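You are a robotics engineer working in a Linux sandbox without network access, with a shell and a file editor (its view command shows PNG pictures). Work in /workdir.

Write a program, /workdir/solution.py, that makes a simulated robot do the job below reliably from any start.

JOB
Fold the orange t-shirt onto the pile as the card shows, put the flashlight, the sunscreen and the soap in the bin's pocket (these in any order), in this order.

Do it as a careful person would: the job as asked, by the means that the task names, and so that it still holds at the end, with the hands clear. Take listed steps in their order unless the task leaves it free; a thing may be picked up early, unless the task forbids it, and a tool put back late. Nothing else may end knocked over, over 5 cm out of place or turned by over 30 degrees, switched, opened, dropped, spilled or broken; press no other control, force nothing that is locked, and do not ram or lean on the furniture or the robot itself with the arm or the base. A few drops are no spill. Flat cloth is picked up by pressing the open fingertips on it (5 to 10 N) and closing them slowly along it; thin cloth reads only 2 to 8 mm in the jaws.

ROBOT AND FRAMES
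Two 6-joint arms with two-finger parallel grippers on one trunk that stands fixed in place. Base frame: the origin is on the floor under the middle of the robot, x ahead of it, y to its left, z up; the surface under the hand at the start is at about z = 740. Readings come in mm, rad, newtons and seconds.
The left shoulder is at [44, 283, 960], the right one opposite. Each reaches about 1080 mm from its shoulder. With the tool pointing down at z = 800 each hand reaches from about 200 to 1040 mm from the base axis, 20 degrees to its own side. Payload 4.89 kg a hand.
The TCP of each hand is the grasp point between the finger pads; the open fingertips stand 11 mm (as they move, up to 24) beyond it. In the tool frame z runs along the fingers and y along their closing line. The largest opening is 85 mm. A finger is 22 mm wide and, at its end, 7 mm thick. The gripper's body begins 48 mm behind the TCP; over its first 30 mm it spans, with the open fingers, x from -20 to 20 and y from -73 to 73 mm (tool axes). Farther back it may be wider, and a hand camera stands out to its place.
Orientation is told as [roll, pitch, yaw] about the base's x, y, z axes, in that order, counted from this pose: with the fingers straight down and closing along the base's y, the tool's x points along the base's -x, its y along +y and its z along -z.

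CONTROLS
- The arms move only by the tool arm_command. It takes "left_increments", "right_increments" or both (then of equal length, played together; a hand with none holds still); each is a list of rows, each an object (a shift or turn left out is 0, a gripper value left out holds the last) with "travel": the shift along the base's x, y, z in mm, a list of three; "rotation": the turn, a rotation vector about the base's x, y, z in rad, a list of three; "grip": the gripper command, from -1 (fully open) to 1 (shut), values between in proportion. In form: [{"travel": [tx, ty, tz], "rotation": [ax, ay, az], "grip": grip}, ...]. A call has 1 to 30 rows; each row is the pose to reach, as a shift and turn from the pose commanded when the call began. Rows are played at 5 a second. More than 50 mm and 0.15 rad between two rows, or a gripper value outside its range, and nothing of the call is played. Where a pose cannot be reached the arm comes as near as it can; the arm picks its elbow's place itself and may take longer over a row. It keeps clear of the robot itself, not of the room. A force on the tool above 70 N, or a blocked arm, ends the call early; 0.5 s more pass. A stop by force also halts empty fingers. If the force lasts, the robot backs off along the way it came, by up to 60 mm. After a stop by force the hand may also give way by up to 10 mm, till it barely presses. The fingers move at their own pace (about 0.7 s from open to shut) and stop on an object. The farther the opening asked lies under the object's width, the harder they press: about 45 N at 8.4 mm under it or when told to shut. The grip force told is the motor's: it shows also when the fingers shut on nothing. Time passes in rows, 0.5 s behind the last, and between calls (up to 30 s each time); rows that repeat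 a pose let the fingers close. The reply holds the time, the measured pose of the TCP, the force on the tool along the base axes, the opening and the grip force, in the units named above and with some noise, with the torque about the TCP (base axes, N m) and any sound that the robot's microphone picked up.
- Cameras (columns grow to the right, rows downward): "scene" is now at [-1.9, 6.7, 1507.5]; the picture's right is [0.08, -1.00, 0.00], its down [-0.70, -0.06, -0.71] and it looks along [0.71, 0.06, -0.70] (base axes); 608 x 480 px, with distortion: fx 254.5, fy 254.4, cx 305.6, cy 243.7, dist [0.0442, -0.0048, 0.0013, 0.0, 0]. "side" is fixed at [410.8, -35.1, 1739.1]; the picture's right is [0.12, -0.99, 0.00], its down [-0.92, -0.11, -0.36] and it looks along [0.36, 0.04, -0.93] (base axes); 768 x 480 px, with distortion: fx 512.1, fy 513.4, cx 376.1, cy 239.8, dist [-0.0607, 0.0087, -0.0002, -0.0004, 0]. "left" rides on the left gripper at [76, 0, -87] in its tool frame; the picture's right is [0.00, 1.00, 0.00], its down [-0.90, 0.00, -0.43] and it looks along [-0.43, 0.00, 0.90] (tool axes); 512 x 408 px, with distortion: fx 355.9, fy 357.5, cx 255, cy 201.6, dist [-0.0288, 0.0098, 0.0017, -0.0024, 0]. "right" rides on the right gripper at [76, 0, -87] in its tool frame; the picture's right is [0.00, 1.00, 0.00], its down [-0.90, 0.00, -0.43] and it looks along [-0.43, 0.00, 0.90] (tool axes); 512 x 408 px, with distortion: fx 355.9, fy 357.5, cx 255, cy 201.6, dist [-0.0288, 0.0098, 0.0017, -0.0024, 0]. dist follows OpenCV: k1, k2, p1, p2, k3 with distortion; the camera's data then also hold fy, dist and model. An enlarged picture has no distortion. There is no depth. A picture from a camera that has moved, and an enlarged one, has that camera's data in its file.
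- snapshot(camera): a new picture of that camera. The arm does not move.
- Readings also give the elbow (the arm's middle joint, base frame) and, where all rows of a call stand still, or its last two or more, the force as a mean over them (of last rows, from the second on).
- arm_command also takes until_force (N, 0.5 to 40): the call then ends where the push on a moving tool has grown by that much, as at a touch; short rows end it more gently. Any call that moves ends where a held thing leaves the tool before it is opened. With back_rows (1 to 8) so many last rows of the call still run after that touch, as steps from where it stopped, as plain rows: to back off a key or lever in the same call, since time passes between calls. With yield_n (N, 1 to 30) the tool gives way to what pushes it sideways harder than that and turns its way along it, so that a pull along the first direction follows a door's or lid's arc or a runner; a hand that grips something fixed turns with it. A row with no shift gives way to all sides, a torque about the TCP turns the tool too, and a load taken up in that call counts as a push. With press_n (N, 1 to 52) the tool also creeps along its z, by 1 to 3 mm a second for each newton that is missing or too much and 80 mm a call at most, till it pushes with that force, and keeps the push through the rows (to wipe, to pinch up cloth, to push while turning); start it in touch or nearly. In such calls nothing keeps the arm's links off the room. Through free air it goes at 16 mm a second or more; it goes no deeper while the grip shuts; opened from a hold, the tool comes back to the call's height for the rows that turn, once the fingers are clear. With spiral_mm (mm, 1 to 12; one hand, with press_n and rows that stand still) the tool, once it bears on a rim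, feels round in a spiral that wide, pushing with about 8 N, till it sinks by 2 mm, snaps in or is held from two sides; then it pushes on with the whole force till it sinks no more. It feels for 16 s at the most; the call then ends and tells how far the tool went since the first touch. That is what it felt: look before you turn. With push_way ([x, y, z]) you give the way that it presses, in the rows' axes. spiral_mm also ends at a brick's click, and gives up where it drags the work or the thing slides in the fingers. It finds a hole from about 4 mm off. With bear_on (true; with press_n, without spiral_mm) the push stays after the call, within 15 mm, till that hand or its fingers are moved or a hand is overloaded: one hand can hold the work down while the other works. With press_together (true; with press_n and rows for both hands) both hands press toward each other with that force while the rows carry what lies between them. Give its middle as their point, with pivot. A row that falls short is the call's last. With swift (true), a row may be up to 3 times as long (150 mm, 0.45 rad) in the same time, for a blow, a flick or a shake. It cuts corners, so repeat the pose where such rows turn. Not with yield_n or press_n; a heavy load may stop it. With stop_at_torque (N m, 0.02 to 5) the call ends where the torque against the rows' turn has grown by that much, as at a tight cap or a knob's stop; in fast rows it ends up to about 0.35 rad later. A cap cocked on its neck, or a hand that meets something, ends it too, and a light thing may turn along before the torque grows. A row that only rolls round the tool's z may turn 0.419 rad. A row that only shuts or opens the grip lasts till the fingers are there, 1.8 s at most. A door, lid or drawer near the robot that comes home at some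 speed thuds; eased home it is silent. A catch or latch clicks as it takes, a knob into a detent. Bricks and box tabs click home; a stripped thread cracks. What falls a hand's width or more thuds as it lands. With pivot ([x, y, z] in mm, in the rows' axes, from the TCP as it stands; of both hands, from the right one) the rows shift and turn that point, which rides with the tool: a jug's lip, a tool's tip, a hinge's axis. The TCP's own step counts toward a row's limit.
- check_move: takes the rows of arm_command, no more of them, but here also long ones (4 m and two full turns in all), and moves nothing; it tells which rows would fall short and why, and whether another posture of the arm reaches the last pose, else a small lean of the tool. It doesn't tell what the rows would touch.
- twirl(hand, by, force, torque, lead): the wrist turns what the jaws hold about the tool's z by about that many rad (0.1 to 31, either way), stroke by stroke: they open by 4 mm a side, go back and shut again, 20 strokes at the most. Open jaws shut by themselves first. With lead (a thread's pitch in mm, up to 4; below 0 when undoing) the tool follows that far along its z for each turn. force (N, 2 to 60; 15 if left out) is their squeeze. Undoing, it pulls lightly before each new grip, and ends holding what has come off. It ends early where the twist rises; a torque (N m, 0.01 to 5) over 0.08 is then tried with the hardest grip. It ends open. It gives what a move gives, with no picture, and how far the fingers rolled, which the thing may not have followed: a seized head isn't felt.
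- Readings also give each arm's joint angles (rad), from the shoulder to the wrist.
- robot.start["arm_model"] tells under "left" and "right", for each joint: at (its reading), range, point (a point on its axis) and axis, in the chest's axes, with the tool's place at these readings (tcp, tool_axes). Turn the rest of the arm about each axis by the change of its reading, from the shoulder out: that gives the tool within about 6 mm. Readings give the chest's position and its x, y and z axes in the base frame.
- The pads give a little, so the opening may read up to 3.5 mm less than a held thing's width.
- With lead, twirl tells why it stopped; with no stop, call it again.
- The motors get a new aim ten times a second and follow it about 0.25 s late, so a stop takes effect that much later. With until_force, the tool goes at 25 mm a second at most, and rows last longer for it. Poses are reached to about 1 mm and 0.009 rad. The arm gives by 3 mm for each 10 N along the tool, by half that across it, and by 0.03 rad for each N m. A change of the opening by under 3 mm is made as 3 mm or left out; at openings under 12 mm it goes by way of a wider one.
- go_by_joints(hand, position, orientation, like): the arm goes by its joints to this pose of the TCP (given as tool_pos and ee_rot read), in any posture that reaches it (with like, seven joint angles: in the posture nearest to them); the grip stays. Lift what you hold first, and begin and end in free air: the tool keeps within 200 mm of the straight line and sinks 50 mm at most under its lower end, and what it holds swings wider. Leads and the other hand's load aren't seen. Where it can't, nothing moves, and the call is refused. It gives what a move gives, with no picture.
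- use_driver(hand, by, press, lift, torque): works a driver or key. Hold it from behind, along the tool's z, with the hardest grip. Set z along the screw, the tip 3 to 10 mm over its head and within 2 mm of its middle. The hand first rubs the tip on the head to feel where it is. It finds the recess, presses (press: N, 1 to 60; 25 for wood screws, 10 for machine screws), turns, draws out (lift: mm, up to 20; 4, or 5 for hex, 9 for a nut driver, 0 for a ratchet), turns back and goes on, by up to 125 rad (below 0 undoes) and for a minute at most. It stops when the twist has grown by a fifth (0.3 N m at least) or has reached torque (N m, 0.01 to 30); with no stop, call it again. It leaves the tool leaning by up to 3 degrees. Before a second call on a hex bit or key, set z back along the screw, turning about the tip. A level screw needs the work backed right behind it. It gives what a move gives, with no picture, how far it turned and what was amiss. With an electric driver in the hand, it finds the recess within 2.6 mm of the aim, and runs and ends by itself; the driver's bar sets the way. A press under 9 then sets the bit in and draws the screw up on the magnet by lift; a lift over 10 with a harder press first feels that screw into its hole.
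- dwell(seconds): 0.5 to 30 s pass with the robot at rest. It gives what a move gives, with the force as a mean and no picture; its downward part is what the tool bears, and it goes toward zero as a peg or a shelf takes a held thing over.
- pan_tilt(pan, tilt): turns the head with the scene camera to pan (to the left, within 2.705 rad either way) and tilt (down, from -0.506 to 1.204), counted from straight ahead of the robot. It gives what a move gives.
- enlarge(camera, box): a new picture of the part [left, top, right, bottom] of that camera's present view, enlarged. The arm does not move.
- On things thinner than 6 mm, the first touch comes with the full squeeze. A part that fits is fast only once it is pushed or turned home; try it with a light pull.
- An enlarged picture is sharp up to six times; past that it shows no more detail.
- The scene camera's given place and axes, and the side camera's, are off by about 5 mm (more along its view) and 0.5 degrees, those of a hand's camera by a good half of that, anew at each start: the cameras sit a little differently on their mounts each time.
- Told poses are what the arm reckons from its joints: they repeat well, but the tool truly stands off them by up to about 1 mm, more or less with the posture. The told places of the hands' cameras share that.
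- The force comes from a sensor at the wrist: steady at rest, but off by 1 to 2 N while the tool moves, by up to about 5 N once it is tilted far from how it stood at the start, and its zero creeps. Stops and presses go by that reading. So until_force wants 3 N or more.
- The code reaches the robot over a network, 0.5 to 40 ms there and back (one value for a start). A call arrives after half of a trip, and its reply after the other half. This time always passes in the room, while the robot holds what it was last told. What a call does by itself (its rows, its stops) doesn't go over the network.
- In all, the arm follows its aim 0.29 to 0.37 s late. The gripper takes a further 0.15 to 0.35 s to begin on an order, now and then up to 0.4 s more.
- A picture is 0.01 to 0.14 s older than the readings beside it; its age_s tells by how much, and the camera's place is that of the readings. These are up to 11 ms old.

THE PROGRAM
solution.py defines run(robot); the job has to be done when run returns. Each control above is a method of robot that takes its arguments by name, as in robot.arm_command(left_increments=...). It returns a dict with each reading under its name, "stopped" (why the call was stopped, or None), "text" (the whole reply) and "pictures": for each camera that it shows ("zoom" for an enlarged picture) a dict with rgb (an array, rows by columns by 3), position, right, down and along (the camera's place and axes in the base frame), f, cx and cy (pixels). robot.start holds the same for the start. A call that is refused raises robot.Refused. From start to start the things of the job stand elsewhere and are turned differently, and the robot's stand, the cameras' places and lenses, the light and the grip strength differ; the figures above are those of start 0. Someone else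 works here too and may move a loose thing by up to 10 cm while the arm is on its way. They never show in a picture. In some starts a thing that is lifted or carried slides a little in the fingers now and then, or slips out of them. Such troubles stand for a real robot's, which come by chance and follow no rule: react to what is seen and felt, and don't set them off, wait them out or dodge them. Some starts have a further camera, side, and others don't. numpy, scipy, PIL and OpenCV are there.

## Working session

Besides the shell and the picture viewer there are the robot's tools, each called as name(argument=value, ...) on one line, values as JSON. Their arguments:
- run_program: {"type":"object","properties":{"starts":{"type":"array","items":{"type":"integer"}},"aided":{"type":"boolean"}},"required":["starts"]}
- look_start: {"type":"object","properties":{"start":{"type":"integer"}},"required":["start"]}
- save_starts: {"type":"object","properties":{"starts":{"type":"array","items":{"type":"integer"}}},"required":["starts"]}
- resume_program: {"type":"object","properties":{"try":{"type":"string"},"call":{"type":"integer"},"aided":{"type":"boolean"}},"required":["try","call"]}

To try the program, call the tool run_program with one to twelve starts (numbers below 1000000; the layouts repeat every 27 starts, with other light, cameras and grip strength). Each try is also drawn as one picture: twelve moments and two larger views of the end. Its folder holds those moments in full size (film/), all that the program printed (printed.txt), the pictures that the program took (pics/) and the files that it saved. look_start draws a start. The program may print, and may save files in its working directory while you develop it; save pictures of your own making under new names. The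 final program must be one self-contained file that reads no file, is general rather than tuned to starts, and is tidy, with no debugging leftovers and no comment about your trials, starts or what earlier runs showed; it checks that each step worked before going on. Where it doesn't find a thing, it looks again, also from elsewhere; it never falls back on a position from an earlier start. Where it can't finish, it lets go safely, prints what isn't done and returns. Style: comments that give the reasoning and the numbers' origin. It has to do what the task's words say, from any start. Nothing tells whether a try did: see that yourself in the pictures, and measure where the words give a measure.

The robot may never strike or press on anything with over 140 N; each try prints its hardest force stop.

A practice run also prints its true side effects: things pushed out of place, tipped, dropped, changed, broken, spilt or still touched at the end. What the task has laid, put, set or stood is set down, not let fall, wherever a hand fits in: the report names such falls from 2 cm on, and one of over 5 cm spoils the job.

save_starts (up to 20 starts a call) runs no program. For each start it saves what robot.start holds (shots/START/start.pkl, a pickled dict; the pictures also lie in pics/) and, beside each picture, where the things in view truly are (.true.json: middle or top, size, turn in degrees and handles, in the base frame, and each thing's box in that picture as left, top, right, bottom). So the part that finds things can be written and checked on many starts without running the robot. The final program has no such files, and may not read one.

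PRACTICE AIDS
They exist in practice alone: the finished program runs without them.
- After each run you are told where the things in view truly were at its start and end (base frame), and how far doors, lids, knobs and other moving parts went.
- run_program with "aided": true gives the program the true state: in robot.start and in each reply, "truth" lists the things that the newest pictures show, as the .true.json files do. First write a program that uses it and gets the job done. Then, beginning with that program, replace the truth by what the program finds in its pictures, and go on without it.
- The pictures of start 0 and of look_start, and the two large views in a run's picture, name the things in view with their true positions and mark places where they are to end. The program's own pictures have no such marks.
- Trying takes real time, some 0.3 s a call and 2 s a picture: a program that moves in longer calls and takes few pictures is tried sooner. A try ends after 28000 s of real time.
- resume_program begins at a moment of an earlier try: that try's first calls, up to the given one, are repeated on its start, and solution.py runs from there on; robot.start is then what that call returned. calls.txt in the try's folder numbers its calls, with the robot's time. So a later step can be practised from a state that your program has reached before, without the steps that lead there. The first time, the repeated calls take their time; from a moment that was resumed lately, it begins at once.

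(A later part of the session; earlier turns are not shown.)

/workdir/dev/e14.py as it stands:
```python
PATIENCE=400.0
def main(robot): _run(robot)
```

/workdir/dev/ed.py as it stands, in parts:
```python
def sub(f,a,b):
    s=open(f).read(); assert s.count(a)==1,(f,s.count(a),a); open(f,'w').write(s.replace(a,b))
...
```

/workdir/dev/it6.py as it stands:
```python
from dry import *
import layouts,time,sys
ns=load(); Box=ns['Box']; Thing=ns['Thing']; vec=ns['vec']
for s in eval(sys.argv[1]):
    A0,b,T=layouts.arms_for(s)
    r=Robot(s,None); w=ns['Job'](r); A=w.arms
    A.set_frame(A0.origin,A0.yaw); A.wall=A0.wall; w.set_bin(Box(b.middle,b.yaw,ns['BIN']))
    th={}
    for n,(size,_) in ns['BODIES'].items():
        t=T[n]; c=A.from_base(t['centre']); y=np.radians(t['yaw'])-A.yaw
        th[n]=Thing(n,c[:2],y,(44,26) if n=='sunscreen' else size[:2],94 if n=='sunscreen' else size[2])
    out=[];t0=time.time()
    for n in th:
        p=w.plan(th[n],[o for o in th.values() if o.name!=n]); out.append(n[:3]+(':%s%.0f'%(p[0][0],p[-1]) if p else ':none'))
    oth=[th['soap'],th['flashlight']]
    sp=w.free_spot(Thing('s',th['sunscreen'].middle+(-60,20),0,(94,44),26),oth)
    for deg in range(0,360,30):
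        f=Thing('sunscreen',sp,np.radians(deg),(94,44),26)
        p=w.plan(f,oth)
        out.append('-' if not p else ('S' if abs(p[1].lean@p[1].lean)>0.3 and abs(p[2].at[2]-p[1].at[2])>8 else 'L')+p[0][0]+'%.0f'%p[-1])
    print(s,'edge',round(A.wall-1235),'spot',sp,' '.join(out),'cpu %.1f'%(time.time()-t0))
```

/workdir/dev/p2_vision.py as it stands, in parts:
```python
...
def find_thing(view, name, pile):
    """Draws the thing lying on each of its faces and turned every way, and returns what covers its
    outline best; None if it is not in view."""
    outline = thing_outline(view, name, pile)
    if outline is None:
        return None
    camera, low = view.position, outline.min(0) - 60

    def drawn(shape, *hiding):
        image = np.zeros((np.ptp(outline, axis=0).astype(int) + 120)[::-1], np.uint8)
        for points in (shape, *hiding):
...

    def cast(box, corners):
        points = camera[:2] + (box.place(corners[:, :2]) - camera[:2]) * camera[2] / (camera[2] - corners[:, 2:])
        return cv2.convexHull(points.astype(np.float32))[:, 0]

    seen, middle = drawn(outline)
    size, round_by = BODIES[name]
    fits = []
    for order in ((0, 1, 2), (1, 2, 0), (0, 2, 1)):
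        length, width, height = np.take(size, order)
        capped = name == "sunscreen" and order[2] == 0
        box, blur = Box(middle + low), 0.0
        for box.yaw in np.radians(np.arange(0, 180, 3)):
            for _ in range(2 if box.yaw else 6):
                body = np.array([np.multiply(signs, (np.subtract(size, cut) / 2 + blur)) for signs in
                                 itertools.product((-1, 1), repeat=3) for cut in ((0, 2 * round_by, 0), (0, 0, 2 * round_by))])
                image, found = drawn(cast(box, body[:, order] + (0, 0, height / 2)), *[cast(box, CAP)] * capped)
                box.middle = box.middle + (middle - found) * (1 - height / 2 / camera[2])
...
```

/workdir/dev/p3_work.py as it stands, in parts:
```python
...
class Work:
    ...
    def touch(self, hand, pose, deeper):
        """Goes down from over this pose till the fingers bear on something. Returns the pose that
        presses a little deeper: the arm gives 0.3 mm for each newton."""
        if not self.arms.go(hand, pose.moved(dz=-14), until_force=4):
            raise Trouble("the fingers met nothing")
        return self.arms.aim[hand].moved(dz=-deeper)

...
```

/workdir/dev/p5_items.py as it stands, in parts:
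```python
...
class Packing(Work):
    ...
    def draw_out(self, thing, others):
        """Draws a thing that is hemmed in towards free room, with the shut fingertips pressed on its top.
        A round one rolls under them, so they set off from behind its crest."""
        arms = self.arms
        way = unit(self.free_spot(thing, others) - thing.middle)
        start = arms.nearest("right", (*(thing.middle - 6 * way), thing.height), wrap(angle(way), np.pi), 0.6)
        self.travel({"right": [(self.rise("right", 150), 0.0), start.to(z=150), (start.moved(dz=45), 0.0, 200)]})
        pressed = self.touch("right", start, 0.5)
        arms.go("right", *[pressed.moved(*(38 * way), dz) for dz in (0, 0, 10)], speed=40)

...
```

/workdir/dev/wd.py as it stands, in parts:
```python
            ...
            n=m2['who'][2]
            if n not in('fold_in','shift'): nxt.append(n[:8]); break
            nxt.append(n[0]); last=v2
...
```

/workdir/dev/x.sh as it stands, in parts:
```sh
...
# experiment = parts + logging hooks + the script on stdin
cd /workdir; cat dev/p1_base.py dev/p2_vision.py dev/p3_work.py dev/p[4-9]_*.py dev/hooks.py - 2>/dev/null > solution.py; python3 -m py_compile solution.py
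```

run_program(starts=[3,4,9,8,15,5,7], aided=true)

```text
start 3: the program ran to its end; ended at 142 s after 84 calls; force stops 0; side effects: none; picture: runs/024_start3/film.png
truly, at the start (base frame, mm): orange t-shirt middle [866.0, 328.0, 766.0], its own corners (two of the hem, then the upper outer ends) [[885.0, 325.0, 741.0], [840.0, 374.0, 741.0], [812.0, 405.0, 745.0], [946.0, 269.0, 741.0]], the middle of its top edge [843.0, 440.0, 741.0], 24% lying open; flashlight middle [803.0, -352.0, 755.0], turned -154.0 degrees; bin's pocket top [758.0, -52.0, 744.0], turned -174.0 degrees; sunscreen middle [719.0, -332.0, 787.0], turned 68.0 degrees; soap middle [850.0, -259.0, 754.0], turned 90.0 degrees
truly, at the end (base frame, mm): orange t-shirt middle [866.0, 328.0, 766.0], its own corners (two of the hem, then the upper outer ends) [[885.0, 325.0, 741.0], [840.0, 374.0, 741.0], [812.0, 405.0, 745.0], [946.0, 269.0, 741.0]], the middle of its top edge [843.0, 440.0, 741.0], 24% lying open; flashlight middle [759.0, -120.0, 759.0], turned -162.0 degrees; bin's pocket top [757.0, -52.0, 744.0], turned -174.0 degrees; sunscreen middle [746.0, 49.0, 791.0], turned 6.0 degrees; soap middle [749.0, -14.0, 758.0], turned -174.0 degrees
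the sunscreen is not in the fingers
left out []

start 4: the program ran to its end; ended at 123 s after 76 calls; force stops 0; side effects: none; picture: runs/024_start4/film.png
truly, at the start (base frame, mm): orange t-shirt middle [914.0, 257.0, 766.0], its own corners (two of the hem, then the upper outer ends) [[931.0, 249.0, 741.0], [902.0, 309.0, 741.0], [883.0, 347.0, 745.0], [974.0, 179.0, 741.0]], the middle of its top edge [923.0, 372.0, 741.0], 24% lying open; flashlight middle [942.0, -351.0, 755.0], turned 13.0 degrees; bin's pocket top [646.0, -109.0, 744.0], turned 179.0 degrees; sunscreen middle [734.0, -287.0, 787.0], turned -159.0 degrees; soap middle [717.0, -439.0, 754.0], turned 118.0 degrees
truly, at the end (base frame, mm): orange t-shirt middle [914.0, 257.0, 766.0], its own corners (two of the hem, then the upper outer ends) [[931.0, 249.0, 741.0], [902.0, 309.0, 741.0], [883.0, 347.0, 745.0], [974.0, 179.0, 741.0]], the middle of its top edge [923.0, 372.0, 741.0], 24% lying open; flashlight middle [645.0, -186.0, 759.0], turned -180.0 degrees; bin's pocket top [646.0, -109.0, 744.0], turned 179.0 degrees; sunscreen middle [648.0, -11.0, 791.0], turned 178.0 degrees; soap middle [648.0, -82.0, 758.0], turned 177.0 degrees
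no hand can get at the flashlight
no hand can get at the flashlight
left out []

start 9: the program ran to its end; ended at 130 s after 72 calls; force stops 0; side effects: none; picture: runs/024_start9/film.png
truly, at the start (base frame, mm): orange t-shirt middle [812.0, 377.0, 766.0], its own corners (two of the hem, then the upper outer ends) [[831.0, 379.0, 741.0], [776.0, 417.0, 741.0], [741.0, 440.0, 745.0], [903.0, 338.0, 741.0]], the middle of its top edge [764.0, 482.0, 741.0], 24% lying open; flashlight middle [846.0, -229.0, 755.0], turned 100.0 degrees; bin's pocket top [670.0, -20.0, 744.0], turned -171.0 degrees; sunscreen middle [658.0, -257.0, 787.0], turned 42.0 degrees; soap middle [713.0, -342.0, 754.0], turned 109.0 degrees
truly, at the end (base frame, mm): orange t-shirt middle [812.0, 377.0, 766.0], its own corners (two of the hem, then the upper outer ends) [[831.0, 379.0, 741.0], [776.0, 417.0, 741.0], [741.0, 440.0, 745.0], [903.0, 338.0, 741.0]], the middle of its top edge [764.0, 482.0, 741.0], 24% lying open; flashlight middle [684.0, -99.0, 759.0], turned 3.0 degrees; bin's pocket top [670.0, -20.0, 744.0], turned -171.0 degrees; sunscreen middle [658.0, 76.0, 791.0], turned 9.0 degrees; soap middle [668.0, 6.0, 758.0], turned -172.0 degrees
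left out []

start 8: the program ran to its end; ended at 103 s after 62 calls; force stops 0; side effects: none; picture: runs/024_start8/film.png
truly, at the start (base frame, mm): orange t-shirt middle [885.0, 403.0, 766.0], its own corners (two of the hem, then the upper outer ends) [[904.0, 402.0, 741.0], [855.0, 447.0, 741.0], [823.0, 476.0, 745.0], [969.0, 352.0, 741.0]], the middle of its top edge [852.0, 513.0, 741.0], 24% lying open; flashlight middle [946.0, -243.0, 755.0], turned -180.0 degrees; bin's pocket top [679.0, -4.0, 744.0], turned -167.0 degrees; sunscreen middle [626.0, -225.0, 787.0], turned -163.0 degrees; soap middle [750.0, -221.0, 754.0], turned 92.0 degrees
truly, at the end (base frame, mm): orange t-shirt middle [885.0, 403.0, 766.0], its own corners (two of the hem, then the upper outer ends) [[904.0, 402.0, 741.0], [855.0, 447.0, 741.0], [823.0, 476.0, 745.0], [969.0, 352.0, 741.0]], the middle of its top edge [852.0, 513.0, 741.0], 24% lying open; flashlight middle [699.0, -67.0, 759.0], turned -15.0 degrees; bin's pocket top [678.0, 2.0, 744.0], turned -168.0 degrees; sunscreen middle [654.0, 103.0, 791.0], turned -167.0 degrees; soap middle [674.0, 35.0, 758.0], turned -167.0 degrees
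left out []

start 15: the program ran to its end; ended at 245 s after 153 calls; force stops 0; side effects: none; picture: runs/024_start15/film.png
truly, at the start (base frame, mm): orange t-shirt middle [869.0, 306.0, 766.0], its own corners (two of the hem, then the upper outer ends) [[883.0, 294.0, 741.0], [872.0, 360.0, 741.0], [865.0, 401.0, 745.0], [904.0, 214.0, 741.0]], the middle of its top edge [910.0, 414.0, 741.0], 24% lying open; flashlight middle [808.0, -358.0, 755.0], turned -15.0 degrees; bin's pocket top [657.0, -41.0, 744.0], turned -175.0 degrees; sunscreen middle [749.0, -247.0, 787.0], turned -113.0 degrees; soap middle [656.0, -393.0, 754.0], turned 142.0 degrees
truly, at the end (base frame, mm): orange t-shirt middle [869.0, 306.0, 766.0], its own corners (two of the hem, then the upper outer ends) [[883.0, 294.0, 741.0], [872.0, 360.0, 741.0], [865.0, 401.0, 745.0], [904.0, 214.0, 741.0]], the middle of its top edge [910.0, 414.0, 741.0], 24% lying open; flashlight middle [939.0, -170.0, 755.0], turned 90.0 degrees; bin's pocket top [656.0, -40.0, 744.0], turned -175.0 degrees; sunscreen middle [646.0, 57.0, 791.0], turned 5.0 degrees; soap middle [652.0, -5.0, 758.0], turned -174.0 degrees
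the sunscreen is not in the fingers
no hand can get at the flashlight
no hand can get at the flashlight
the sunscreen is seen somewhere else each time
no hand can get at the flashlight
no hand can get at the flashlight
the fingers met nothing
no hand can get at the flashlight
no hand can get at the flashlight
no hand can get at the flashlight
left out ['flashlight']

start 5: the program ran to its end; ended at 125 s after 73 calls; force stops 0; side effects: none; picture: runs/024_start5/film.png
truly, at the start (base frame, mm): orange t-shirt middle [874.0, 290.0, 766.0], its own corners (two of the hem, then the upper outer ends) [[893.0, 289.0, 741.0], [843.0, 334.0, 741.0], [811.0, 362.0, 745.0], [959.0, 240.0, 741.0]], the middle of its top edge [839.0, 400.0, 741.0], 24% lying open; flashlight middle [634.0, -335.0, 755.0], turned -159.0 degrees; bin's pocket top [691.0, -151.0, 744.0], turned -176.0 degrees; sunscreen middle [819.0, -326.0, 787.0], turned 97.0 degrees; soap middle [738.0, -379.0, 754.0], turned 107.0 degrees
truly, at the end (base frame, mm): orange t-shirt middle [874.0, 290.0, 766.0], its own corners (two of the hem, then the upper outer ends) [[893.0, 289.0, 741.0], [843.0, 334.0, 741.0], [811.0, 362.0, 745.0], [959.0, 240.0, 741.0]], the middle of its top edge [839.0, 400.0, 741.0], 24% lying open; flashlight middle [692.0, -223.0, 759.0], turned -166.0 degrees; bin's pocket top [691.0, -151.0, 744.0], turned -176.0 degrees; sunscreen middle [772.0, -292.0, 762.0], turned 4.0 degrees; soap middle [687.0, -118.0, 758.0], turned -177.0 degrees
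left out ['sunscreen']

start 7: the program ran to its end; ended at 79 s after 45 calls; force stops 0; side effects: none; picture: runs/024_start7/film.png
truly, at the start (base frame, mm): orange t-shirt middle [930.0, 312.0, 766.0], its own corners (two of the hem, then the upper outer ends) [[947.0, 304.0, 741.0], [918.0, 364.0, 741.0], [899.0, 402.0, 745.0], [990.0, 234.0, 741.0]], the middle of its top edge [938.0, 427.0, 741.0], 24% lying open; flashlight middle [897.0, -264.0, 755.0], turned 71.0 degrees; bin's pocket top [725.0, 51.0, 744.0], turned 172.0 degrees; sunscreen middle [938.0, -358.0, 787.0], turned -134.0 degrees; soap middle [778.0, -239.0, 754.0], turned 99.0 degrees
truly, at the end (base frame, mm): orange t-shirt middle [930.0, 312.0, 766.0], its own corners (two of the hem, then the upper outer ends) [[947.0, 304.0, 741.0], [918.0, 364.0, 741.0], [899.0, 402.0, 745.0], [990.0, 234.0, 741.0]], the middle of its top edge [938.0, 427.0, 741.0], 24% lying open; flashlight middle [723.0, -16.0, 759.0], turned 19.0 degrees; bin's pocket top [726.0, 51.0, 744.0], turned 172.0 degrees; sunscreen middle [739.0, 153.0, 791.0], turned 173.0 degrees; soap middle [735.0, 86.0, 758.0], turned 173.0 degrees
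left out []
```

```bash
cd /workdir/runs; for s in 15; do echo == $s; sed -n '/gap/,$p' 024_start$s/log.txt | grep "gap\|plan fla\|thing fla\|TROUBLE\|STOP\|draw" | grep -v travel | cut -c1-175 | tail -48; done; echo; sed -n '/BEGIN/,$p' 024_start5/log.txt | grep "plan sun\|thing sun\|TROUBLE\|STOP\|draw" | grep -v travel | cut -c1-175 | tail -22
```

```text
== 15
  thing flashlight [ 361.5 -288.4] 3 30 0.73 [ 365.4 -286.2   15. ]
  plan flashlight ('right', array([ 362.7, -288.3,    6.1]), 0.05, array([0.1, 0. ]), array([  86.8, -222. ,   10.1]), 1.65, array([-0. ,  0.1]), (np.float64(48.0), np.float64
TROUBLE no hand can get at the flashlight
  thing flashlight [ 342.1 -288.1] 48 90 0.73 [ 365.4 -286.2   15. ]
  plan flashlight ('right', array([ 342.9, -287.2,   45. ]), 0.84, array([0.1, 0.1]), array([  86.6, -222.8,   49. ]), 1.65, array([-0. ,  0.1]), (np.float64(48.0), np.float64
[80] arm_ put_away<pack<main real=180 t=122.9 R[  79. -122.   13.] y1.6 l0.01 F[0.4 0.1 1.5] w52.4 STOP touch
  thing flashlight [ 342.8 -288.2] 135 90 0.71 [ 365.4 -286.2   15. ]
  plan flashlight ('right', array([ 343.6, -287.3,   45. ]), -0.79, array([0.1, 0.1]), array([  88. , -223.5,   49. ]), -1.49, array([0.1, 0. ]), (np.float64(48.0), np.float64
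[86] arm_ touch<draw_out<pack real=194 t=133.8 R[ 341. -283.   76.] y-1.3 l0.00 F[-0.1 -0.2  0.9] w0.0
TROUBLE the fingers met nothing
  thing flashlight [ 342.8 -288.7] 135 90 0.69 [ 365.4 -286.2   15. ]
  plan flashlight ('right', array([ 343.7, -287.8,   45. ]), -0.79, array([0.1, 0.1]), array([  87.8, -223.1,   49. ]), -1.49, array([0.1, 0. ]), (np.float64(48.0), 8))
  plan flashlight ('right', array([ 343.7, -287.8,   45. ]), -0.79, array([0.1, 0.1]), array([  87.8, -223.1,   49. ]), -1.49, array([0.1, 0. ]), (np.float64(48.0), 8))
  thing flashlight [ 362.3 -288.3] 6 30 0.74 [ 365.4 -286.2   15. ]
  plan flashlight ('right', array([ 363.5, -288.1,    6.1]), 0.1, array([0.1, 0. ]), array([  86.5, -222. ,   10.1]), 1.65, array([-0. ,  0.1]), (np.float64(48.0), np.float64(
TROUBLE no hand can get at the flashlight
  thing flashlight [ 342.5 -288.6] 132 90 0.68 [ 365.4 -286.2   15. ]
  plan flashlight ('right', array([ 342.5, -288.6,   45. ]), -0.84, array([-0.,  0.]), array([  86.5, -224.1,   49. ]), -1.49, array([0., 0.]), (np.float64(48.0), np.float64(6
  thing flashlight [ 362.  -290.8] 3 30 0.66 [ 365.4 -286.2   15. ]
  thing flashlight [ 319.6 -299.3] 63 90 0.33 [ 365.4 -286.2   15. ]
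[106] arm_ put_away<pack<main real=236 t=167.8 R[ 253. -386.    7.] y0.2 l0.20 F[ 0.4 -0.6  1.3] w44.4 STOP touch
  thing flashlight [ 342.4 -288.4] 138 90 0.72 [ 365.4 -286.2   15. ]
  plan flashlight ('right', array([ 342.3, -286.7,   45. ]), -0.73, array([-0. ,  0.1]), array([  87.9, -223.2,   49. ]), -1.49, array([0.1, 0.1]), (np.float64(48.0), np.float
  plan flashlight ('right', array([ 342.3, -286.7,   45. ]), -0.73, array([-0. ,  0.1]), array([  87.9, -223.2,   49. ]), -1.49, array([0.1, 0.1]), (np.float64(48.0), np.float
  thing flashlight [ 362.  -288.1] 3 30 0.73 [ 365.4 -286.2   15. ]
  plan flashlight ('right', array([ 363.2, -288. ,    6.1]), 0.05, array([0.1, 0. ]), array([  86.7, -223.3,   10.1]), 1.65, array([-0. ,  0.1]), (np.float64(48.0), np.float64
TROUBLE no hand can get at the flashlight
  thing flashlight [ 366.9 -288.9] 3 30 0.6 [ 365.4 -286.2   15. ]
  plan flashlight ('right', array([ 368.1, -288.8,    6.1]), 0.05, array([0.1, 0. ]), array([  86.5, -223. ,   10.1]), 1.65, array([-0. ,  0.1]), (np.float64(48.0), np.float64
  thing flashlight [ 361.  -293.1] 12 30 0.54 [ 365.4 -286.2   15. ]
[124] arm_ put_away<pack<main real=280 t=198.5 R[ 254. -382.   44.] y-1.8 l0.97 F[0.9 1.5 3.8] w44.0 STOP touch
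  thing flashlight [ 364.7 -288.5] 0 30 0.61 [ 365.4 -286.2   15. ]
  plan flashlight ('right', array([ 365.9, -288.5,    6.1]), 0.0, array([0.1, 0. ]), array([  86.5, -223.1,   10.1]), 1.65, array([-0. ,  0.1]), (np.float64(48.0), np.float64(
[130] arm_ touch<draw_out<pack real=292 t=209.2 R[ 244. -390.   94.] y0.4 l0.00 F[-0.4  0.   1.4] w0.0 STOP touch
[131] arm_ draw_out<pack<main real=295 t=211.4 R[ 279. -375.  103.] y0.4 l0.00 F[-0.4 -0.5  0.2] w0.0
  thing flashlight [ 343.9 -288.8] 45 90 0.68 [ 365.4 -286.2   15. ]
  plan flashlight ('right', array([ 344.7, -288. ,   45. ]), 0.79, array([0.1, 0.1]), array([  86.7, -223.2,   49. ]), 1.65, array([-0. ,  0.1]), (np.float64(48.0), np.float64
  thing flashlight [ 360.  -290.4] 3 30 0.71 [ 365.4 -286.2   15. ]
  thing flashlight [ 341.1 -292. ] 0 30 0.34 [ 365.4 -286.2   15. ]
[143] arm_ put_away<pack<main real=326 t=232.3 R[ 73. -58.  59.] y0.1 l0.01 F[ 0.1 -0.2  1.2] w26.0 STOP touch
  thing flashlight [ 342.1 -288.8] 48 90 0.68 [ 365.4 -286.2   15. ]
  plan flashlight ('right', array([ 342.9, -287.9,   45. ]), 0.84, array([0.1, 0.1]), array([  86.7, -223.1,   49. ]), 1.65, array([-0. ,  0.1]), (np.float64(48.0), np.float64
  plan flashlight ('right', array([ 342.9, -287.9,   45. ]), 0.84, array([0.1, 0.1]), array([  86.7, -223.1,   49. ]), 1.65, array([-0. ,  0.1]), (np.float64(48.0), np.float64
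  thing flashlight [ 363.6 -287.9] 3 30 0.79 [ 365.4 -286.2   15. ]
  plan flashlight ('right', array([ 364.8, -287.8,    6.1]), 0.05, array([0.1, 0. ]), array([  86.7, -223.1,   10.1]), 1.65, array([-0. ,  0.1]), (np.float64(48.0), np.float64
TROUBLE no hand can get at the flashlight
  thing flashlight [ 342.5 -288.6] 45 90 0.66 [ 365.4 -286.2   15. ]
TROUBLE left out ['flashlight']

  thing sunscreen [ 197.9 -298.7] 186 44 0.88 [ 198.  -295.4   22. ]
  plan sunscreen ('right', array([ 204.9, -296.8,   14.2]), 0.1, array([0.6, 0.2]), array([ 209.8, -377.1,   39.8]), -1.47, array([-0.1,  1. ]), (np.float64(54.0), np.float64(
[50] arm_ touch<draw_out<pack real=131 t=83.0 R[ 197. -293.   44.] y-1.4 l0.00 F[-0.2  0.2  0.6] w0.0 STOP touch
[51] arm_ draw_out<pack<main real=135 t=85.2 R[ 202. -331.   54.] y-1.4 l0.00 F[-0.4  0.2 -0.7] w0.0
  thing sunscreen [ 199.8 -299.2] 186 44 0.88 [ 199.  -295.4   22. ]
  plan sunscreen ('right', array([ 206.8, -297.2,   14.2]), 0.1, array([0.6, 0.2]), array([ 209.8, -377.1,   39.8]), -1.47, array([-0.1,  1. ]), (np.float64(54.0), np.float64(
[55] arm_ touch<draw_out<pack real=145 t=92.3 R[ 198. -293.   44.] y-1.5 l0.01 F[-0.4  1.   1.4] w0.0 STOP touch
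[56] arm_ draw_out<pack<main real=147 t=94.5 R[ 203. -331.   53.] y-1.5 l0.00 F[-0.1  0.9 -0.3] w0.0
  thing sunscreen [ 201.5 -299.7] 186 44 0.89 [ 200.  -295.4   22. ]
  plan sunscreen ('right', array([ 208.7, -300.2,   14.2]), 0.1, array([ 0.6, -0. ]), array([ 207.6, -392.5,   39.8]), 1.18, array([-0.3, -0.9]), (np.float64(44.0), np.float64
[60] arm_ touch<draw_out<pack real=155 t=102.2 R[ 201. -294.   44.] y-1.5 l0.01 F[-1.2  0.1  1.4] w0.0 STOP touch
[61] arm_ draw_out<pack<main real=158 t=104.4 R[ 205. -331.   53.] y-1.5 l0.01 F[ 0.   0.9 -1.1] w0.0
  thing sunscreen [ 202.5 -298.9] 186 44 0.88 [ 202.  -295.4   22. ]
  plan sunscreen ('right', array([ 209.7, -299.4,   14.2]), 0.1, array([ 0.6, -0. ]), array([ 207.6, -392.5,   39.8]), 1.18, array([-0.3, -0.9]), (np.float64(44.0), np.float64
[65] arm_ touch<draw_out<pack real=167 t=111.6 R[ 202. -292.   44.] y-1.5 l0.00 F[ 0.1 -0.6  1. ] w0.0 STOP touch
[66] arm_ draw_out<pack<main real=171 t=113.8 R[ 205. -331.   53.] y-1.5 l0.00 F[-1.   0.  -0.6] w0.0
  thing sunscreen [ 203.8 -297.8] 183 44 0.87 [ 203.  -294.4   22. ]
  plan sunscreen ('right', array([ 211.1, -298.7,   14.2]), 0.05, array([ 0.6, -0.1]), array([ 207.9, -377.4,   39.8]), -1.37, array([-0.2,  0.9]), (np.float64(44.0), np.float
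[70] arm_ touch<draw_out<pack real=180 t=121.0 R[ 204. -293.   44.] y-1.5 l0.01 F[0.  0.2 1. ] w0.0 STOP touch
[71] arm_ draw_out<pack<main real=183 t=123.2 R[ 206. -330.   53.] y-1.5 l0.01 F[-0.7 -0.5 -0.5] w0.0
  thing sunscreen [ 203.8 -298.6] 183 44 0.88 [ 203.  -295.4   22. ]
TROUBLE left out ['sunscreen']
```

```bash
cd /workdir/runs; python3 - <<'E'
import cv2,glob,numpy as np
a=[cv2.imread(sorted(glob.glob(f'024_start{s}/pics/*right.png'))[k]) for s,k in ((15,-1),(15,-2),(5,-1),(5,-3))]
cv2.imwrite('/workdir/view/a.png',np.vstack([np.hstack(a[:2]),np.hstack(a[2:])]))
E
```

```text
(no output)
```

View /workdir/view/a.png

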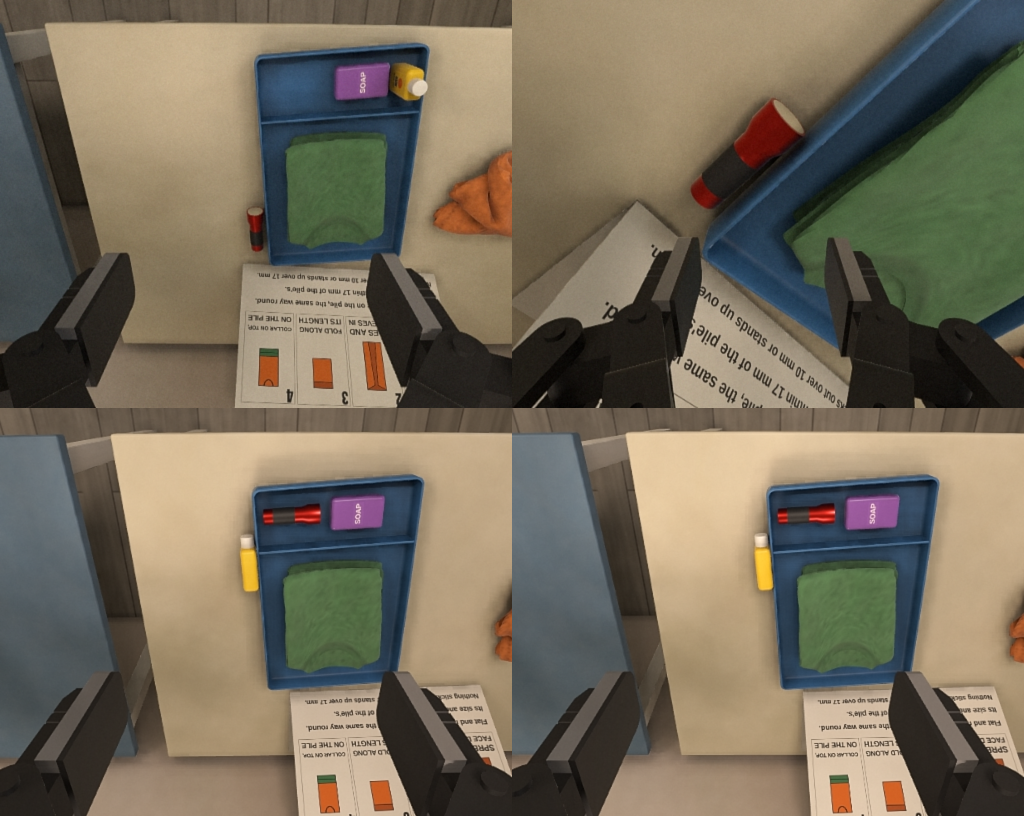

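```bash
cd /workdir/runs; for s in 3:soa 8:soa 4:fla 9:fla; do echo == $s; sed -n '/gap/,$p' 024_start${s%:*}/log.txt | grep "gap\|thing ${s#*:}\|TROUBLE\|draw" | grep -v travel | cut -c1-135 | grep -B1 -A2 "draw" | head -14; done
```

```text
== 3:soa
  thing soap [ 221.3 -325. ] 0 28 0.91 [ 225.4 -324.7   14. ]
[69] arm_ touch<draw_out<pack real=168 t=116.4 R[ 221. -319.   28.] y-1.5 l0.00 F[0.1 0.2 1.1] w0.0 STOP touch
[70] arm_ draw_out<pack<main real=172 t=118.7 R[ 223. -358.   37.] y-1.5 l0.00 F[-0.3  0.6 -1.3] w0.0
  thing soap [ 221.1 -347.3] 0 28 0.9 [ 225.4 -346.7   14. ]
  thing soap [ 222.2 -346.6] 0 28 0.94 [ 225.4 -346.7   14. ]
== 8:soa
  thing soap [ 234.2 -338.2] 9 28 0.84 [ 230.2 -337.5   14. ]
[47] arm_ touch<draw_out<pack real=120 t=78.0 R[ 233. -332.   28.] y-1.5 l0.00 F[-0.8 -0.7  1.7] w0.0 STOP touch
[48] arm_ draw_out<pack<main real=124 t=80.2 R[ 237. -371.   37.] y-1.5 l0.00 F[-0.6 -1.4 -0.3] w0.0
  thing soap [ 235.3 -357.4] 12 28 0.89 [ 232.2 -358.5   14. ]
  thing soap [ 236.1 -357.2] 12 28 0.95 [ 232.2 -358.5   14. ]
== 4:fla
  thing flashlight [ 347.6 -302.3] 174 30 0.64 [ 346.8 -296.8   15. ]
[59] arm_ touch<draw_out<pack real=128 t=96.3 R[ 348. -297.   28.] y1.5 l0.00 F[-0.   1.9  1.7] w0.0 STOP touch
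[60] arm_ draw_out<pack<main real=131 t=98.6 R[ 347. -335.   37.] y1.5 l0.00 F[-0.3  0.3  0.3] w0.0
  thing flashlight [ 325.4 -319.2] 174 90 0.7 [ 346.8 -315.8   15. ]
  thing flashlight [ 343.6 -318.8] 0 30 0.82 [ 346.8 -315.8   15. ]
== 9:fla
  thing flashlight [ 391.2 -301.1] 9 30 0.89 [ 386.2 -295.1   15. ]
[47] arm_ touch<draw_out<pack real=131 t=82.9 R[ 392. -296.   28.] y1.4 l0.16 F[-0.1 -0.3  0.7] w0.0 STOP touch
[48] arm_ draw_out<pack<main real=136 t=85.2 R[ 385. -333.   38.] y1.4 l0.16 F[-0.4 -0.3 -0.7] w0.0
  thing flashlight [ 391.8 -302.4] 6 30 0.88 [ 386.2 -297.1   15. ]
[52] arm_ touch<draw_out<pack real=146 t=92.9 R[ 393. -296.   29.] y1.4 l0.16 F[-0.9 -0.2  1. ] w0.0 STOP touch
[53] arm_ draw_out<pack<main real=149 t=95.2 R[ 386. -333.   38.] y1.4 l0.16 F[-0.1 -0.3 -0.3] w0.0
  thing flashlight [ 392.3 -305.4] 9 30 0.88 [ 386.2 -300.1   15. ]
[57] arm_ touch<draw_out<pack real=159 t=103.0 R[ 394. -299.   28.] y1.4 l0.16 F[ 0.1 -0.6  0.8] w0.0 STOP touch
[58] arm_ draw_out<pack<main real=162 t=105.3 R[ 386. -337.   38.] y1.4 l0.16 F[-0.2 -0.3 -0.4] w0.0
  thing flashlight [ 391.8 -310.6] 6 30 0.87 [ 386.2 -305.1   15. ]
  thing flashlight [ 392.8 -309. ] 6 30 0.92 [ 386.2 -305.1   15. ]
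```

```bash
cd /workdir/dev; python3 - <<'E'
from ed import *
sub('p5_items.py','self.touch("right", start, 0.5)','self.touch("right", start, 1.5)')
sub('p2_vision.py','''    for order in ((0, 1, 2), (1, 2, 0), (0, 2, 1)):
''','''    for order in ((0, 1, 2), (1, 2, 0), (0, 2, 1))[:1 if name == "flashlight" else 3]:
''')
sub('p2_vision.py','"""Draws the thing lying on each of its faces and turned every way, and returns what covers its\n    outline best; None if it is not in view."""','"""Draws the thing lying on each of its faces (the round flashlight has but one) and turned every\n    way, and returns what covers its outline best; None if it is not in view."""')
E
sed -i 's/PATIENCE=400.0/PATIENCE=450.0/' e14.py; sed -i "s/'fold_in'/'find_body'/g; s/'shift'/'find_body'/g" ev3.py wd.py sk.py; grep -n "find_body" ev3.py wd.py sk.py | cut -c1-220
./x.sh < e14.py && python3 mock.py 14,3 2>&1 | cut -c1-220; python3 it6.py "[0]"; mkdir -p old/v25; cp p[1-6]_*.py hooks.py old/v25
```

```text
ev3.py:25:            for x,z in ((pick(lambda w:w[2]=='find_body'),5),(pick(lambda w:w[1:3]==['look','fold_in_half']),10)):
wd.py:17:            if n not in('find_body','find_body'): nxt.append(n[:8]); break
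14 True t=166 cpu 2.3 turns 3 touch 6 NOSLIDE[ 22. 122.] fold_in_half:l
3 True t=153 cpu 2.4 turns 2 touch 5 
0 edge -591 spot [ 315. -460.] sun:r8 soa:r5 fla:r8 Lr8 Lr8 Lr8 Sr8 Sr8 Sr8 Sr8 Lr8 Sr8 Sr8 Sr8 Lr8 cpu 1.2
```

run_program(starts=[14,21,19,20,25,4,8,9,23,7,17,22], aided=true)

```text
start 14: the program ran to its end; ended at 300 s after 161 calls; force stops 0; side effects: none; picture: runs/025_start14/film.png
truly, at the start (base frame, mm): orange t-shirt middle [872.0, 489.0, 766.0], its own corners (two of the hem, then the upper outer ends) [[890.0, 482.0, 741.0], [857.0, 541.0, 741.0], [836.0, 577.0, 745.0], [936.0, 414.0, 741.0]], the middle of its top edge [875.0, 604.0, 741.0], 24% lying open; flashlight middle [890.0, -156.0, 755.0], turned -85.0 degrees; bin's pocket top [672.0, 139.0, 744.0], turned 167.0 degrees; sunscreen middle [761.0, -177.0, 787.0], turned -80.0 degrees; soap middle [659.0, -124.0, 754.0], turned -62.0 degrees
truly, at the end (base frame, mm): orange t-shirt middle [850.0, 100.0, 800.0], its own corners (two of the hem, then the upper outer ends) [[950.0, 93.0, 808.0], [936.0, 47.0, 800.0], [852.0, 118.0, 791.0], [841.0, 71.0, 795.0]], the middle of its top edge [945.0, 74.0, 802.0], 28% lying open; flashlight middle [655.0, 75.0, 759.0], turned -167.0 degrees; bin's pocket top [672.0, 139.0, 744.0], turned 167.0 degrees; sunscreen middle [689.0, 241.0, 791.0], turned -13.0 degrees; soap middle [678.0, 177.0, 758.0], turned -13.0 degrees
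the soap has been moved
done

start 21: the program ran to its end; ended at 292 s after 158 calls; force stops 0; side effects: none; picture: runs/025_start21/film.png
truly, at the start (base frame, mm): orange t-shirt middle [795.0, 401.0, 766.0], its own corners (two of the hem, then the upper outer ends) [[813.0, 394.0, 741.0], [780.0, 452.0, 741.0], [758.0, 488.0, 745.0], [861.0, 326.0, 741.0]], the middle of its top edge [796.0, 515.0, 741.0], 24% lying open; flashlight middle [897.0, -155.0, 755.0], turned -33.0 degrees; bin's pocket top [694.0, 84.0, 744.0], turned -176.0 degrees; sunscreen middle [812.0, -107.0, 787.0], turned -101.0 degrees; soap middle [669.0, -168.0, 754.0], turned 52.0 degrees
truly, at the end (base frame, mm): orange t-shirt middle [886.0, 101.0, 799.0], its own corners (two of the hem, then the upper outer ends) [[984.0, 169.0, 799.0], [988.0, 82.0, 795.0], [899.0, 92.0, 794.0], [896.0, 164.0, 813.0]], the middle of its top edge [990.0, 111.0, 793.0], 28% lying open; flashlight middle [692.0, 9.0, 759.0], turned -158.0 degrees; bin's pocket top [692.0, 84.0, 744.0], turned -176.0 degrees; sunscreen middle [681.0, 181.0, 791.0], turned -176.0 degrees; soap middle [684.0, 117.0, 758.0], turned -175.0 degrees
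done

start 19: the program ran to its end; ended at 301 s after 158 calls; force stops 0; side effects: none; picture: runs/025_start19/film.png
truly, at the start (base frame, mm): orange t-shirt middle [935.0, 311.0, 766.0], its own corners (two of the hem, then the upper outer ends) [[950.0, 300.0, 741.0], [935.0, 365.0, 741.0], [924.0, 405.0, 745.0], [977.0, 222.0, 741.0]], the middle of its top edge [968.0, 421.0, 741.0], 24% lying open; flashlight middle [812.0, -265.0, 755.0], turned 13.0 degrees; bin's pocket top [738.0, -46.0, 744.0], turned -170.0 degrees; sunscreen middle [875.0, -370.0, 787.0], turned -147.0 degrees; soap middle [769.0, -365.0, 754.0], turned -48.0 degrees; camp bin middle [883.0, -20.0, 758.0], turned -80.0 degrees
truly, at the end (base frame, mm): orange t-shirt middle [929.0, -13.0, 798.0], its own corners (two of the hem, then the upper outer ends) [[1034.0, 35.0, 798.0], [1042.0, -14.0, 798.0], [958.0, -26.0, 795.0], [949.0, 56.0, 804.0]], the middle of its top edge [1030.0, -11.0, 798.0], 26% lying open; flashlight middle [750.0, -109.0, 759.0], turned 164.0 degrees; bin's pocket top [738.0, -46.0, 744.0], turned -170.0 degrees; sunscreen middle [720.0, 55.0, 791.0], turned -170.0 degrees; soap middle [733.0, -11.0, 758.0], turned 10.0 degrees
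done

start 20: the program ran to its end; ended at 330 s after 172 calls; force stops 0; side effects: none; picture: runs/025_start20/film.png
truly, at the start (base frame, mm): orange t-shirt middle [802.0, 281.0, 766.0], its own corners (two of the hem, then the upper outer ends) [[819.0, 273.0, 741.0], [790.0, 333.0, 741.0], [770.0, 371.0, 745.0], [863.0, 203.0, 741.0]], the middle of its top edge [810.0, 396.0, 741.0], 24% lying open; flashlight middle [798.0, -392.0, 755.0], turned -97.0 degrees; bin's pocket top [687.0, -140.0, 744.0], turned -165.0 degrees; sunscreen middle [958.0, -384.0, 787.0], turned 20.0 degrees; soap middle [661.0, -392.0, 754.0], turned 121.0 degrees
truly, at the end (base frame, mm): orange t-shirt middle [868.0, -94.0, 799.0], its own corners (two of the hem, then the upper outer ends) [[976.0, -30.0, 798.0], [989.0, -106.0, 807.0], [863.0, -44.0, 794.0], [826.0, -80.0, 799.0]], the middle of its top edge [951.0, -64.0, 794.0], 27% lying open; flashlight middle [706.0, -206.0, 759.0], turned -139.0 degrees; bin's pocket top [687.0, -140.0, 744.0], turned -165.0 degrees; sunscreen middle [662.0, -40.0, 791.0], turned 15.0 degrees; soap middle [679.0, -104.0, 758.0], turned -165.0 degrees
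the soap is not in the fingers
done

start 25: the program ran to its end; ended at 278 s after 144 calls; force stops 0; side effects: none; picture: runs/025_start25/film.png
truly, at the start (base frame, mm): orange t-shirt middle [850.0, 407.0, 766.0], its own corners (two of the hem, then the upper outer ends) [[867.0, 400.0, 741.0], [836.0, 459.0, 741.0], [815.0, 496.0, 745.0], [913.0, 331.0, 741.0]], the middle of its top edge [854.0, 522.0, 741.0], 24% lying open; flashlight middle [797.0, -329.0, 755.0], turned -170.0 degrees; bin's pocket top [661.0, 11.0, 744.0], turned 174.0 degrees; sunscreen middle [948.0, -256.0, 787.0], turned -168.0 degrees; soap middle [738.0, -237.0, 754.0], turned -160.0 degrees; camp bin middle [808.0, -4.0, 758.0], turned -96.0 degrees
truly, at the end (base frame, mm): orange t-shirt middle [850.0, -11.0, 801.0], its own corners (two of the hem, then the upper outer ends) [[964.0, -1.0, 796.0], [942.0, -43.0, 802.0], [836.0, -87.0, 806.0], [872.0, 8.0, 808.0]], the middle of its top edge [946.0, -28.0, 800.0], 27% lying open; flashlight middle [655.0, -61.0, 759.0], turned -160.0 degrees; bin's pocket top [661.0, 11.0, 744.0], turned 174.0 degrees; sunscreen middle [672.0, 112.0, 791.0], turned 175.0 degrees; soap middle [667.0, 44.0, 758.0], turned -7.0 degrees
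done

start 4: the program ran to its end; ended at 285 s after 145 calls; force stops 0; side effects: none; picture: runs/025_start4/film.png
truly, at the start (base frame, mm): orange t-shirt middle [914.0, 257.0, 766.0], its own corners (two of the hem, then the upper outer ends) [[931.0, 249.0, 741.0], [902.0, 309.0, 741.0], [883.0, 347.0, 745.0], [974.0, 179.0, 741.0]], the middle of its top edge [923.0, 372.0, 741.0], 24% lying open; flashlight middle [942.0, -351.0, 755.0], turned 13.0 degrees; bin's pocket top [646.0, -109.0, 744.0], turned 179.0 degrees; sunscreen middle [734.0, -287.0, 787.0], turned -159.0 degrees; soap middle [717.0, -439.0, 754.0], turned 118.0 degrees
truly, at the end (base frame, mm): orange t-shirt middle [834.0, -108.0, 799.0], its own corners (two of the hem, then the upper outer ends) [[935.0, -76.0, 801.0], [946.0, -144.0, 799.0], [850.0, -50.0, 794.0], [868.0, -39.0, 806.0]], the middle of its top edge [939.0, -126.0, 802.0], 27% lying open; flashlight middle [647.0, -176.0, 759.0], turned 23.0 degrees; bin's pocket top [646.0, -109.0, 744.0], turned 179.0 degrees; sunscreen middle [649.0, -10.0, 791.0], turned 179.0 degrees; soap middle [648.0, -80.0, 758.0], turned 178.0 degrees
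done

start 8: the program ran to its end; ended at 287 s after 149 calls; force stops 0; side effects: none; picture: runs/025_start8/film.png
truly, at the start (base frame, mm): orange t-shirt middle [885.0, 403.0, 766.0], its own corners (two of the hem, then the upper outer ends) [[904.0, 402.0, 741.0], [855.0, 447.0, 741.0], [823.0, 476.0, 745.0], [969.0, 352.0, 741.0]], the middle of its top edge [852.0, 513.0, 741.0], 24% lying open; flashlight middle [946.0, -243.0, 755.0], turned -180.0 degrees; bin's pocket top [679.0, -4.0, 744.0], turned -167.0 degrees; sunscreen middle [626.0, -225.0, 787.0], turned -163.0 degrees; soap middle [750.0, -221.0, 754.0], turned 92.0 degrees
truly, at the end (base frame, mm): orange t-shirt middle [865.0, 37.0, 798.0], its own corners (two of the hem, then the upper outer ends) [[966.0, 78.0, 792.0], [978.0, 30.0, 795.0], [872.0, 45.0, 793.0], [852.0, 110.0, 807.0]], the middle of its top edge [962.0, 53.0, 793.0], 28% lying open; flashlight middle [698.0, -72.0, 759.0], turned -140.0 degrees; bin's pocket top [679.0, -4.0, 744.0], turned -167.0 degrees; sunscreen middle [658.0, 99.0, 791.0], turned -168.0 degrees; soap middle [674.0, 30.0, 758.0], turned -167.0 degrees
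done

start 9: the program ran to its end; ended at 269 s after 144 calls; force stops 0; side effects: none; picture: runs/025_start9/film.png
truly, at the start (base frame, mm): orange t-shirt middle [812.0, 377.0, 766.0], its own corners (two of the hem, then the upper outer ends) [[831.0, 379.0, 741.0], [776.0, 417.0, 741.0], [741.0, 440.0, 745.0], [903.0, 338.0, 741.0]], the middle of its top edge [764.0, 482.0, 741.0], 24% lying open; flashlight middle [846.0, -229.0, 755.0], turned 100.0 degrees; bin's pocket top [670.0, -20.0, 744.0], turned -171.0 degrees; sunscreen middle [658.0, -257.0, 787.0], turned 42.0 degrees; soap middle [713.0, -342.0, 754.0], turned 109.0 degrees
truly, at the end (base frame, mm): orange t-shirt middle [858.0, 4.0, 800.0], its own corners (two of the hem, then the upper outer ends) [[962.0, 37.0, 799.0], [970.0, -9.0, 797.0], [841.0, -25.0, 796.0], [868.0, 56.0, 808.0]], the middle of its top edge [959.0, 14.0, 792.0], 26% lying open; flashlight middle [681.0, -82.0, 759.0], turned 171.0 degrees; bin's pocket top [670.0, -20.0, 744.0], turned -171.0 degrees; sunscreen middle [657.0, 76.0, 791.0], turned 9.0 degrees; soap middle [667.0, 6.0, 758.0], turned -172.0 degrees
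done

start 23: the program ran to its end; ended at 287 s after 149 calls; force stops 0; side effects: none; picture: runs/025_start23/film.png
truly, at the start (base frame, mm): orange t-shirt middle [862.0, 242.0, 766.0], its own corners (two of the hem, then the upper outer ends) [[881.0, 241.0, 741.0], [831.0, 286.0, 741.0], [799.0, 314.0, 745.0], [947.0, 192.0, 741.0]], the middle of its top edge [827.0, 352.0, 741.0], 24% lying open; flashlight middle [748.0, -328.0, 755.0], turned -140.0 degrees; bin's pocket top [698.0, -78.0, 744.0], turned 171.0 degrees; sunscreen middle [851.0, -381.0, 787.0], turned 146.0 degrees; soap middle [636.0, -358.0, 754.0], turned 136.0 degrees
truly, at the end (base frame, mm): orange t-shirt middle [880.0, -94.0, 799.0], its own corners (two of the hem, then the upper outer ends) [[1009.0, -73.0, 799.0], [1003.0, -124.0, 798.0], [882.0, -72.0, 795.0], [898.0, -22.0, 805.0]], the middle of its top edge [972.0, -107.0, 792.0], 27% lying open; flashlight middle [683.0, -144.0, 759.0], turned -156.0 degrees; bin's pocket top [698.0, -78.0, 744.0], turned 171.0 degrees; sunscreen middle [713.0, 25.0, 791.0], turned 171.0 degrees; soap middle [700.0, -39.0, 758.0], turned 171.0 degrees
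done

start 7: the program ran to its end; ended at 672 s after 326 calls; force stops 0; side effects: none; picture: runs/025_start7/film.png
truly, at the start (base frame, mm): orange t-shirt middle [930.0, 312.0, 766.0], its own corners (two of the hem, then the upper outer ends) [[947.0, 304.0, 741.0], [918.0, 364.0, 741.0], [899.0, 402.0, 745.0], [990.0, 234.0, 741.0]], the middle of its top edge [938.0, 427.0, 741.0], 24% lying open; flashlight middle [897.0, -264.0, 755.0], turned 71.0 degrees; bin's pocket top [725.0, 51.0, 744.0], turned 172.0 degrees; sunscreen middle [938.0, -358.0, 787.0], turned -134.0 degrees; soap middle [778.0, -239.0, 754.0], turned 99.0 degrees
truly, at the end (base frame, mm): orange t-shirt middle [915.0, 24.0, 798.0], its own corners (two of the hem, then the upper outer ends) [[1025.0, 44.0, 793.0], [1024.0, -24.0, 796.0], [933.0, 64.0, 793.0], [944.0, 69.0, 810.0]], the middle of its top edge [1021.0, 3.0, 796.0], 27% lying open; flashlight middle [724.0, -15.0, 759.0], turned 7.0 degrees; bin's pocket top [725.0, 51.0, 744.0], turned 172.0 degrees; sunscreen middle [740.0, 153.0, 791.0], turned 173.0 degrees; soap middle [734.0, 85.0, 758.0], turned 173.0 degrees
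the shirt on the pile is not neat enough; folding it again
with its sides in, the shirt measures [434. 168.]
done

start 17: the program ran to its end; ended at 308 s after 156 calls; force stops 0; side effects: none; picture: runs/025_start17/film.png
truly, at the start (base frame, mm): orange t-shirt middle [813.0, 389.0, 766.0], its own corners (two of the hem, then the upper outer ends) [[832.0, 386.0, 741.0], [786.0, 435.0, 741.0], [756.0, 465.0, 745.0], [894.0, 332.0, 741.0]], the middle of its top edge [787.0, 501.0, 741.0], 24% lying open; flashlight middle [887.0, -221.0, 755.0], turned -5.0 degrees; bin's pocket top [675.0, 78.0, 744.0], turned -178.0 degrees; sunscreen middle [715.0, -335.0, 787.0], turned 34.0 degrees; soap middle [718.0, -214.0, 754.0], turned 179.0 degrees; camp bin middle [823.0, 83.0, 758.0], turned -88.0 degrees; folded green t-shirt middle [876.0, 81.0, 775.0], turned -87.0 degrees
truly, at the end (base frame, mm): orange t-shirt middle [863.0, 90.0, 798.0], its own corners (two of the hem, then the upper outer ends) [[993.0, 125.0, 794.0], [963.0, 65.0, 795.0], [817.0, 83.0, 802.0], [861.0, 141.0, 795.0]], the middle of its top edge [956.0, 100.0, 791.0], 29% lying open; flashlight middle [678.0, 10.0, 759.0], turned -152.0 degrees; bin's pocket top [675.0, 78.0, 744.0], turned -178.0 degrees; sunscreen middle [670.0, 177.0, 791.0], turned 2.0 degrees; soap middle [675.0, 109.0, 758.0], turned -179.0 degrees
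the soap has been moved
done

start 22: the program ran to its end; ended at 292 s after 146 calls; force stops 0; side effects: none; picture: runs/025_start22/film.png
truly, at the start (base frame, mm): orange t-shirt middle [855.0, 321.0, 766.0], its own corners (two of the hem, then the upper outer ends) [[872.0, 312.0, 741.0], [846.0, 373.0, 741.0], [830.0, 412.0, 745.0], [910.0, 239.0, 741.0]], the middle of its top edge [871.0, 435.0, 741.0], 24% lying open; flashlight middle [812.0, -195.0, 755.0], turned -160.0 degrees; bin's pocket top [690.0, 14.0, 744.0], turned -167.0 degrees; sunscreen middle [699.0, -174.0, 787.0], turned 176.0 degrees; soap middle [636.0, -275.0, 754.0], turned 116.0 degrees
truly, at the end (base frame, mm): orange t-shirt middle [874.0, 50.0, 798.0], its own corners (two of the hem, then the upper outer ends) [[973.0, 92.0, 797.0], [996.0, 37.0, 800.0], [849.0, 77.0, 794.0], [861.0, 36.0, 795.0]], the middle of its top edge [975.0, 74.0, 792.0], 27% lying open; flashlight middle [702.0, -51.0, 759.0], turned -6.0 degrees; bin's pocket top [689.0, 14.0, 744.0], turned -167.0 degrees; sunscreen middle [665.0, 111.0, 791.0], turned -167.0 degrees; soap middle [674.0, 53.0, 758.0], turned -166.0 degrees
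done
```

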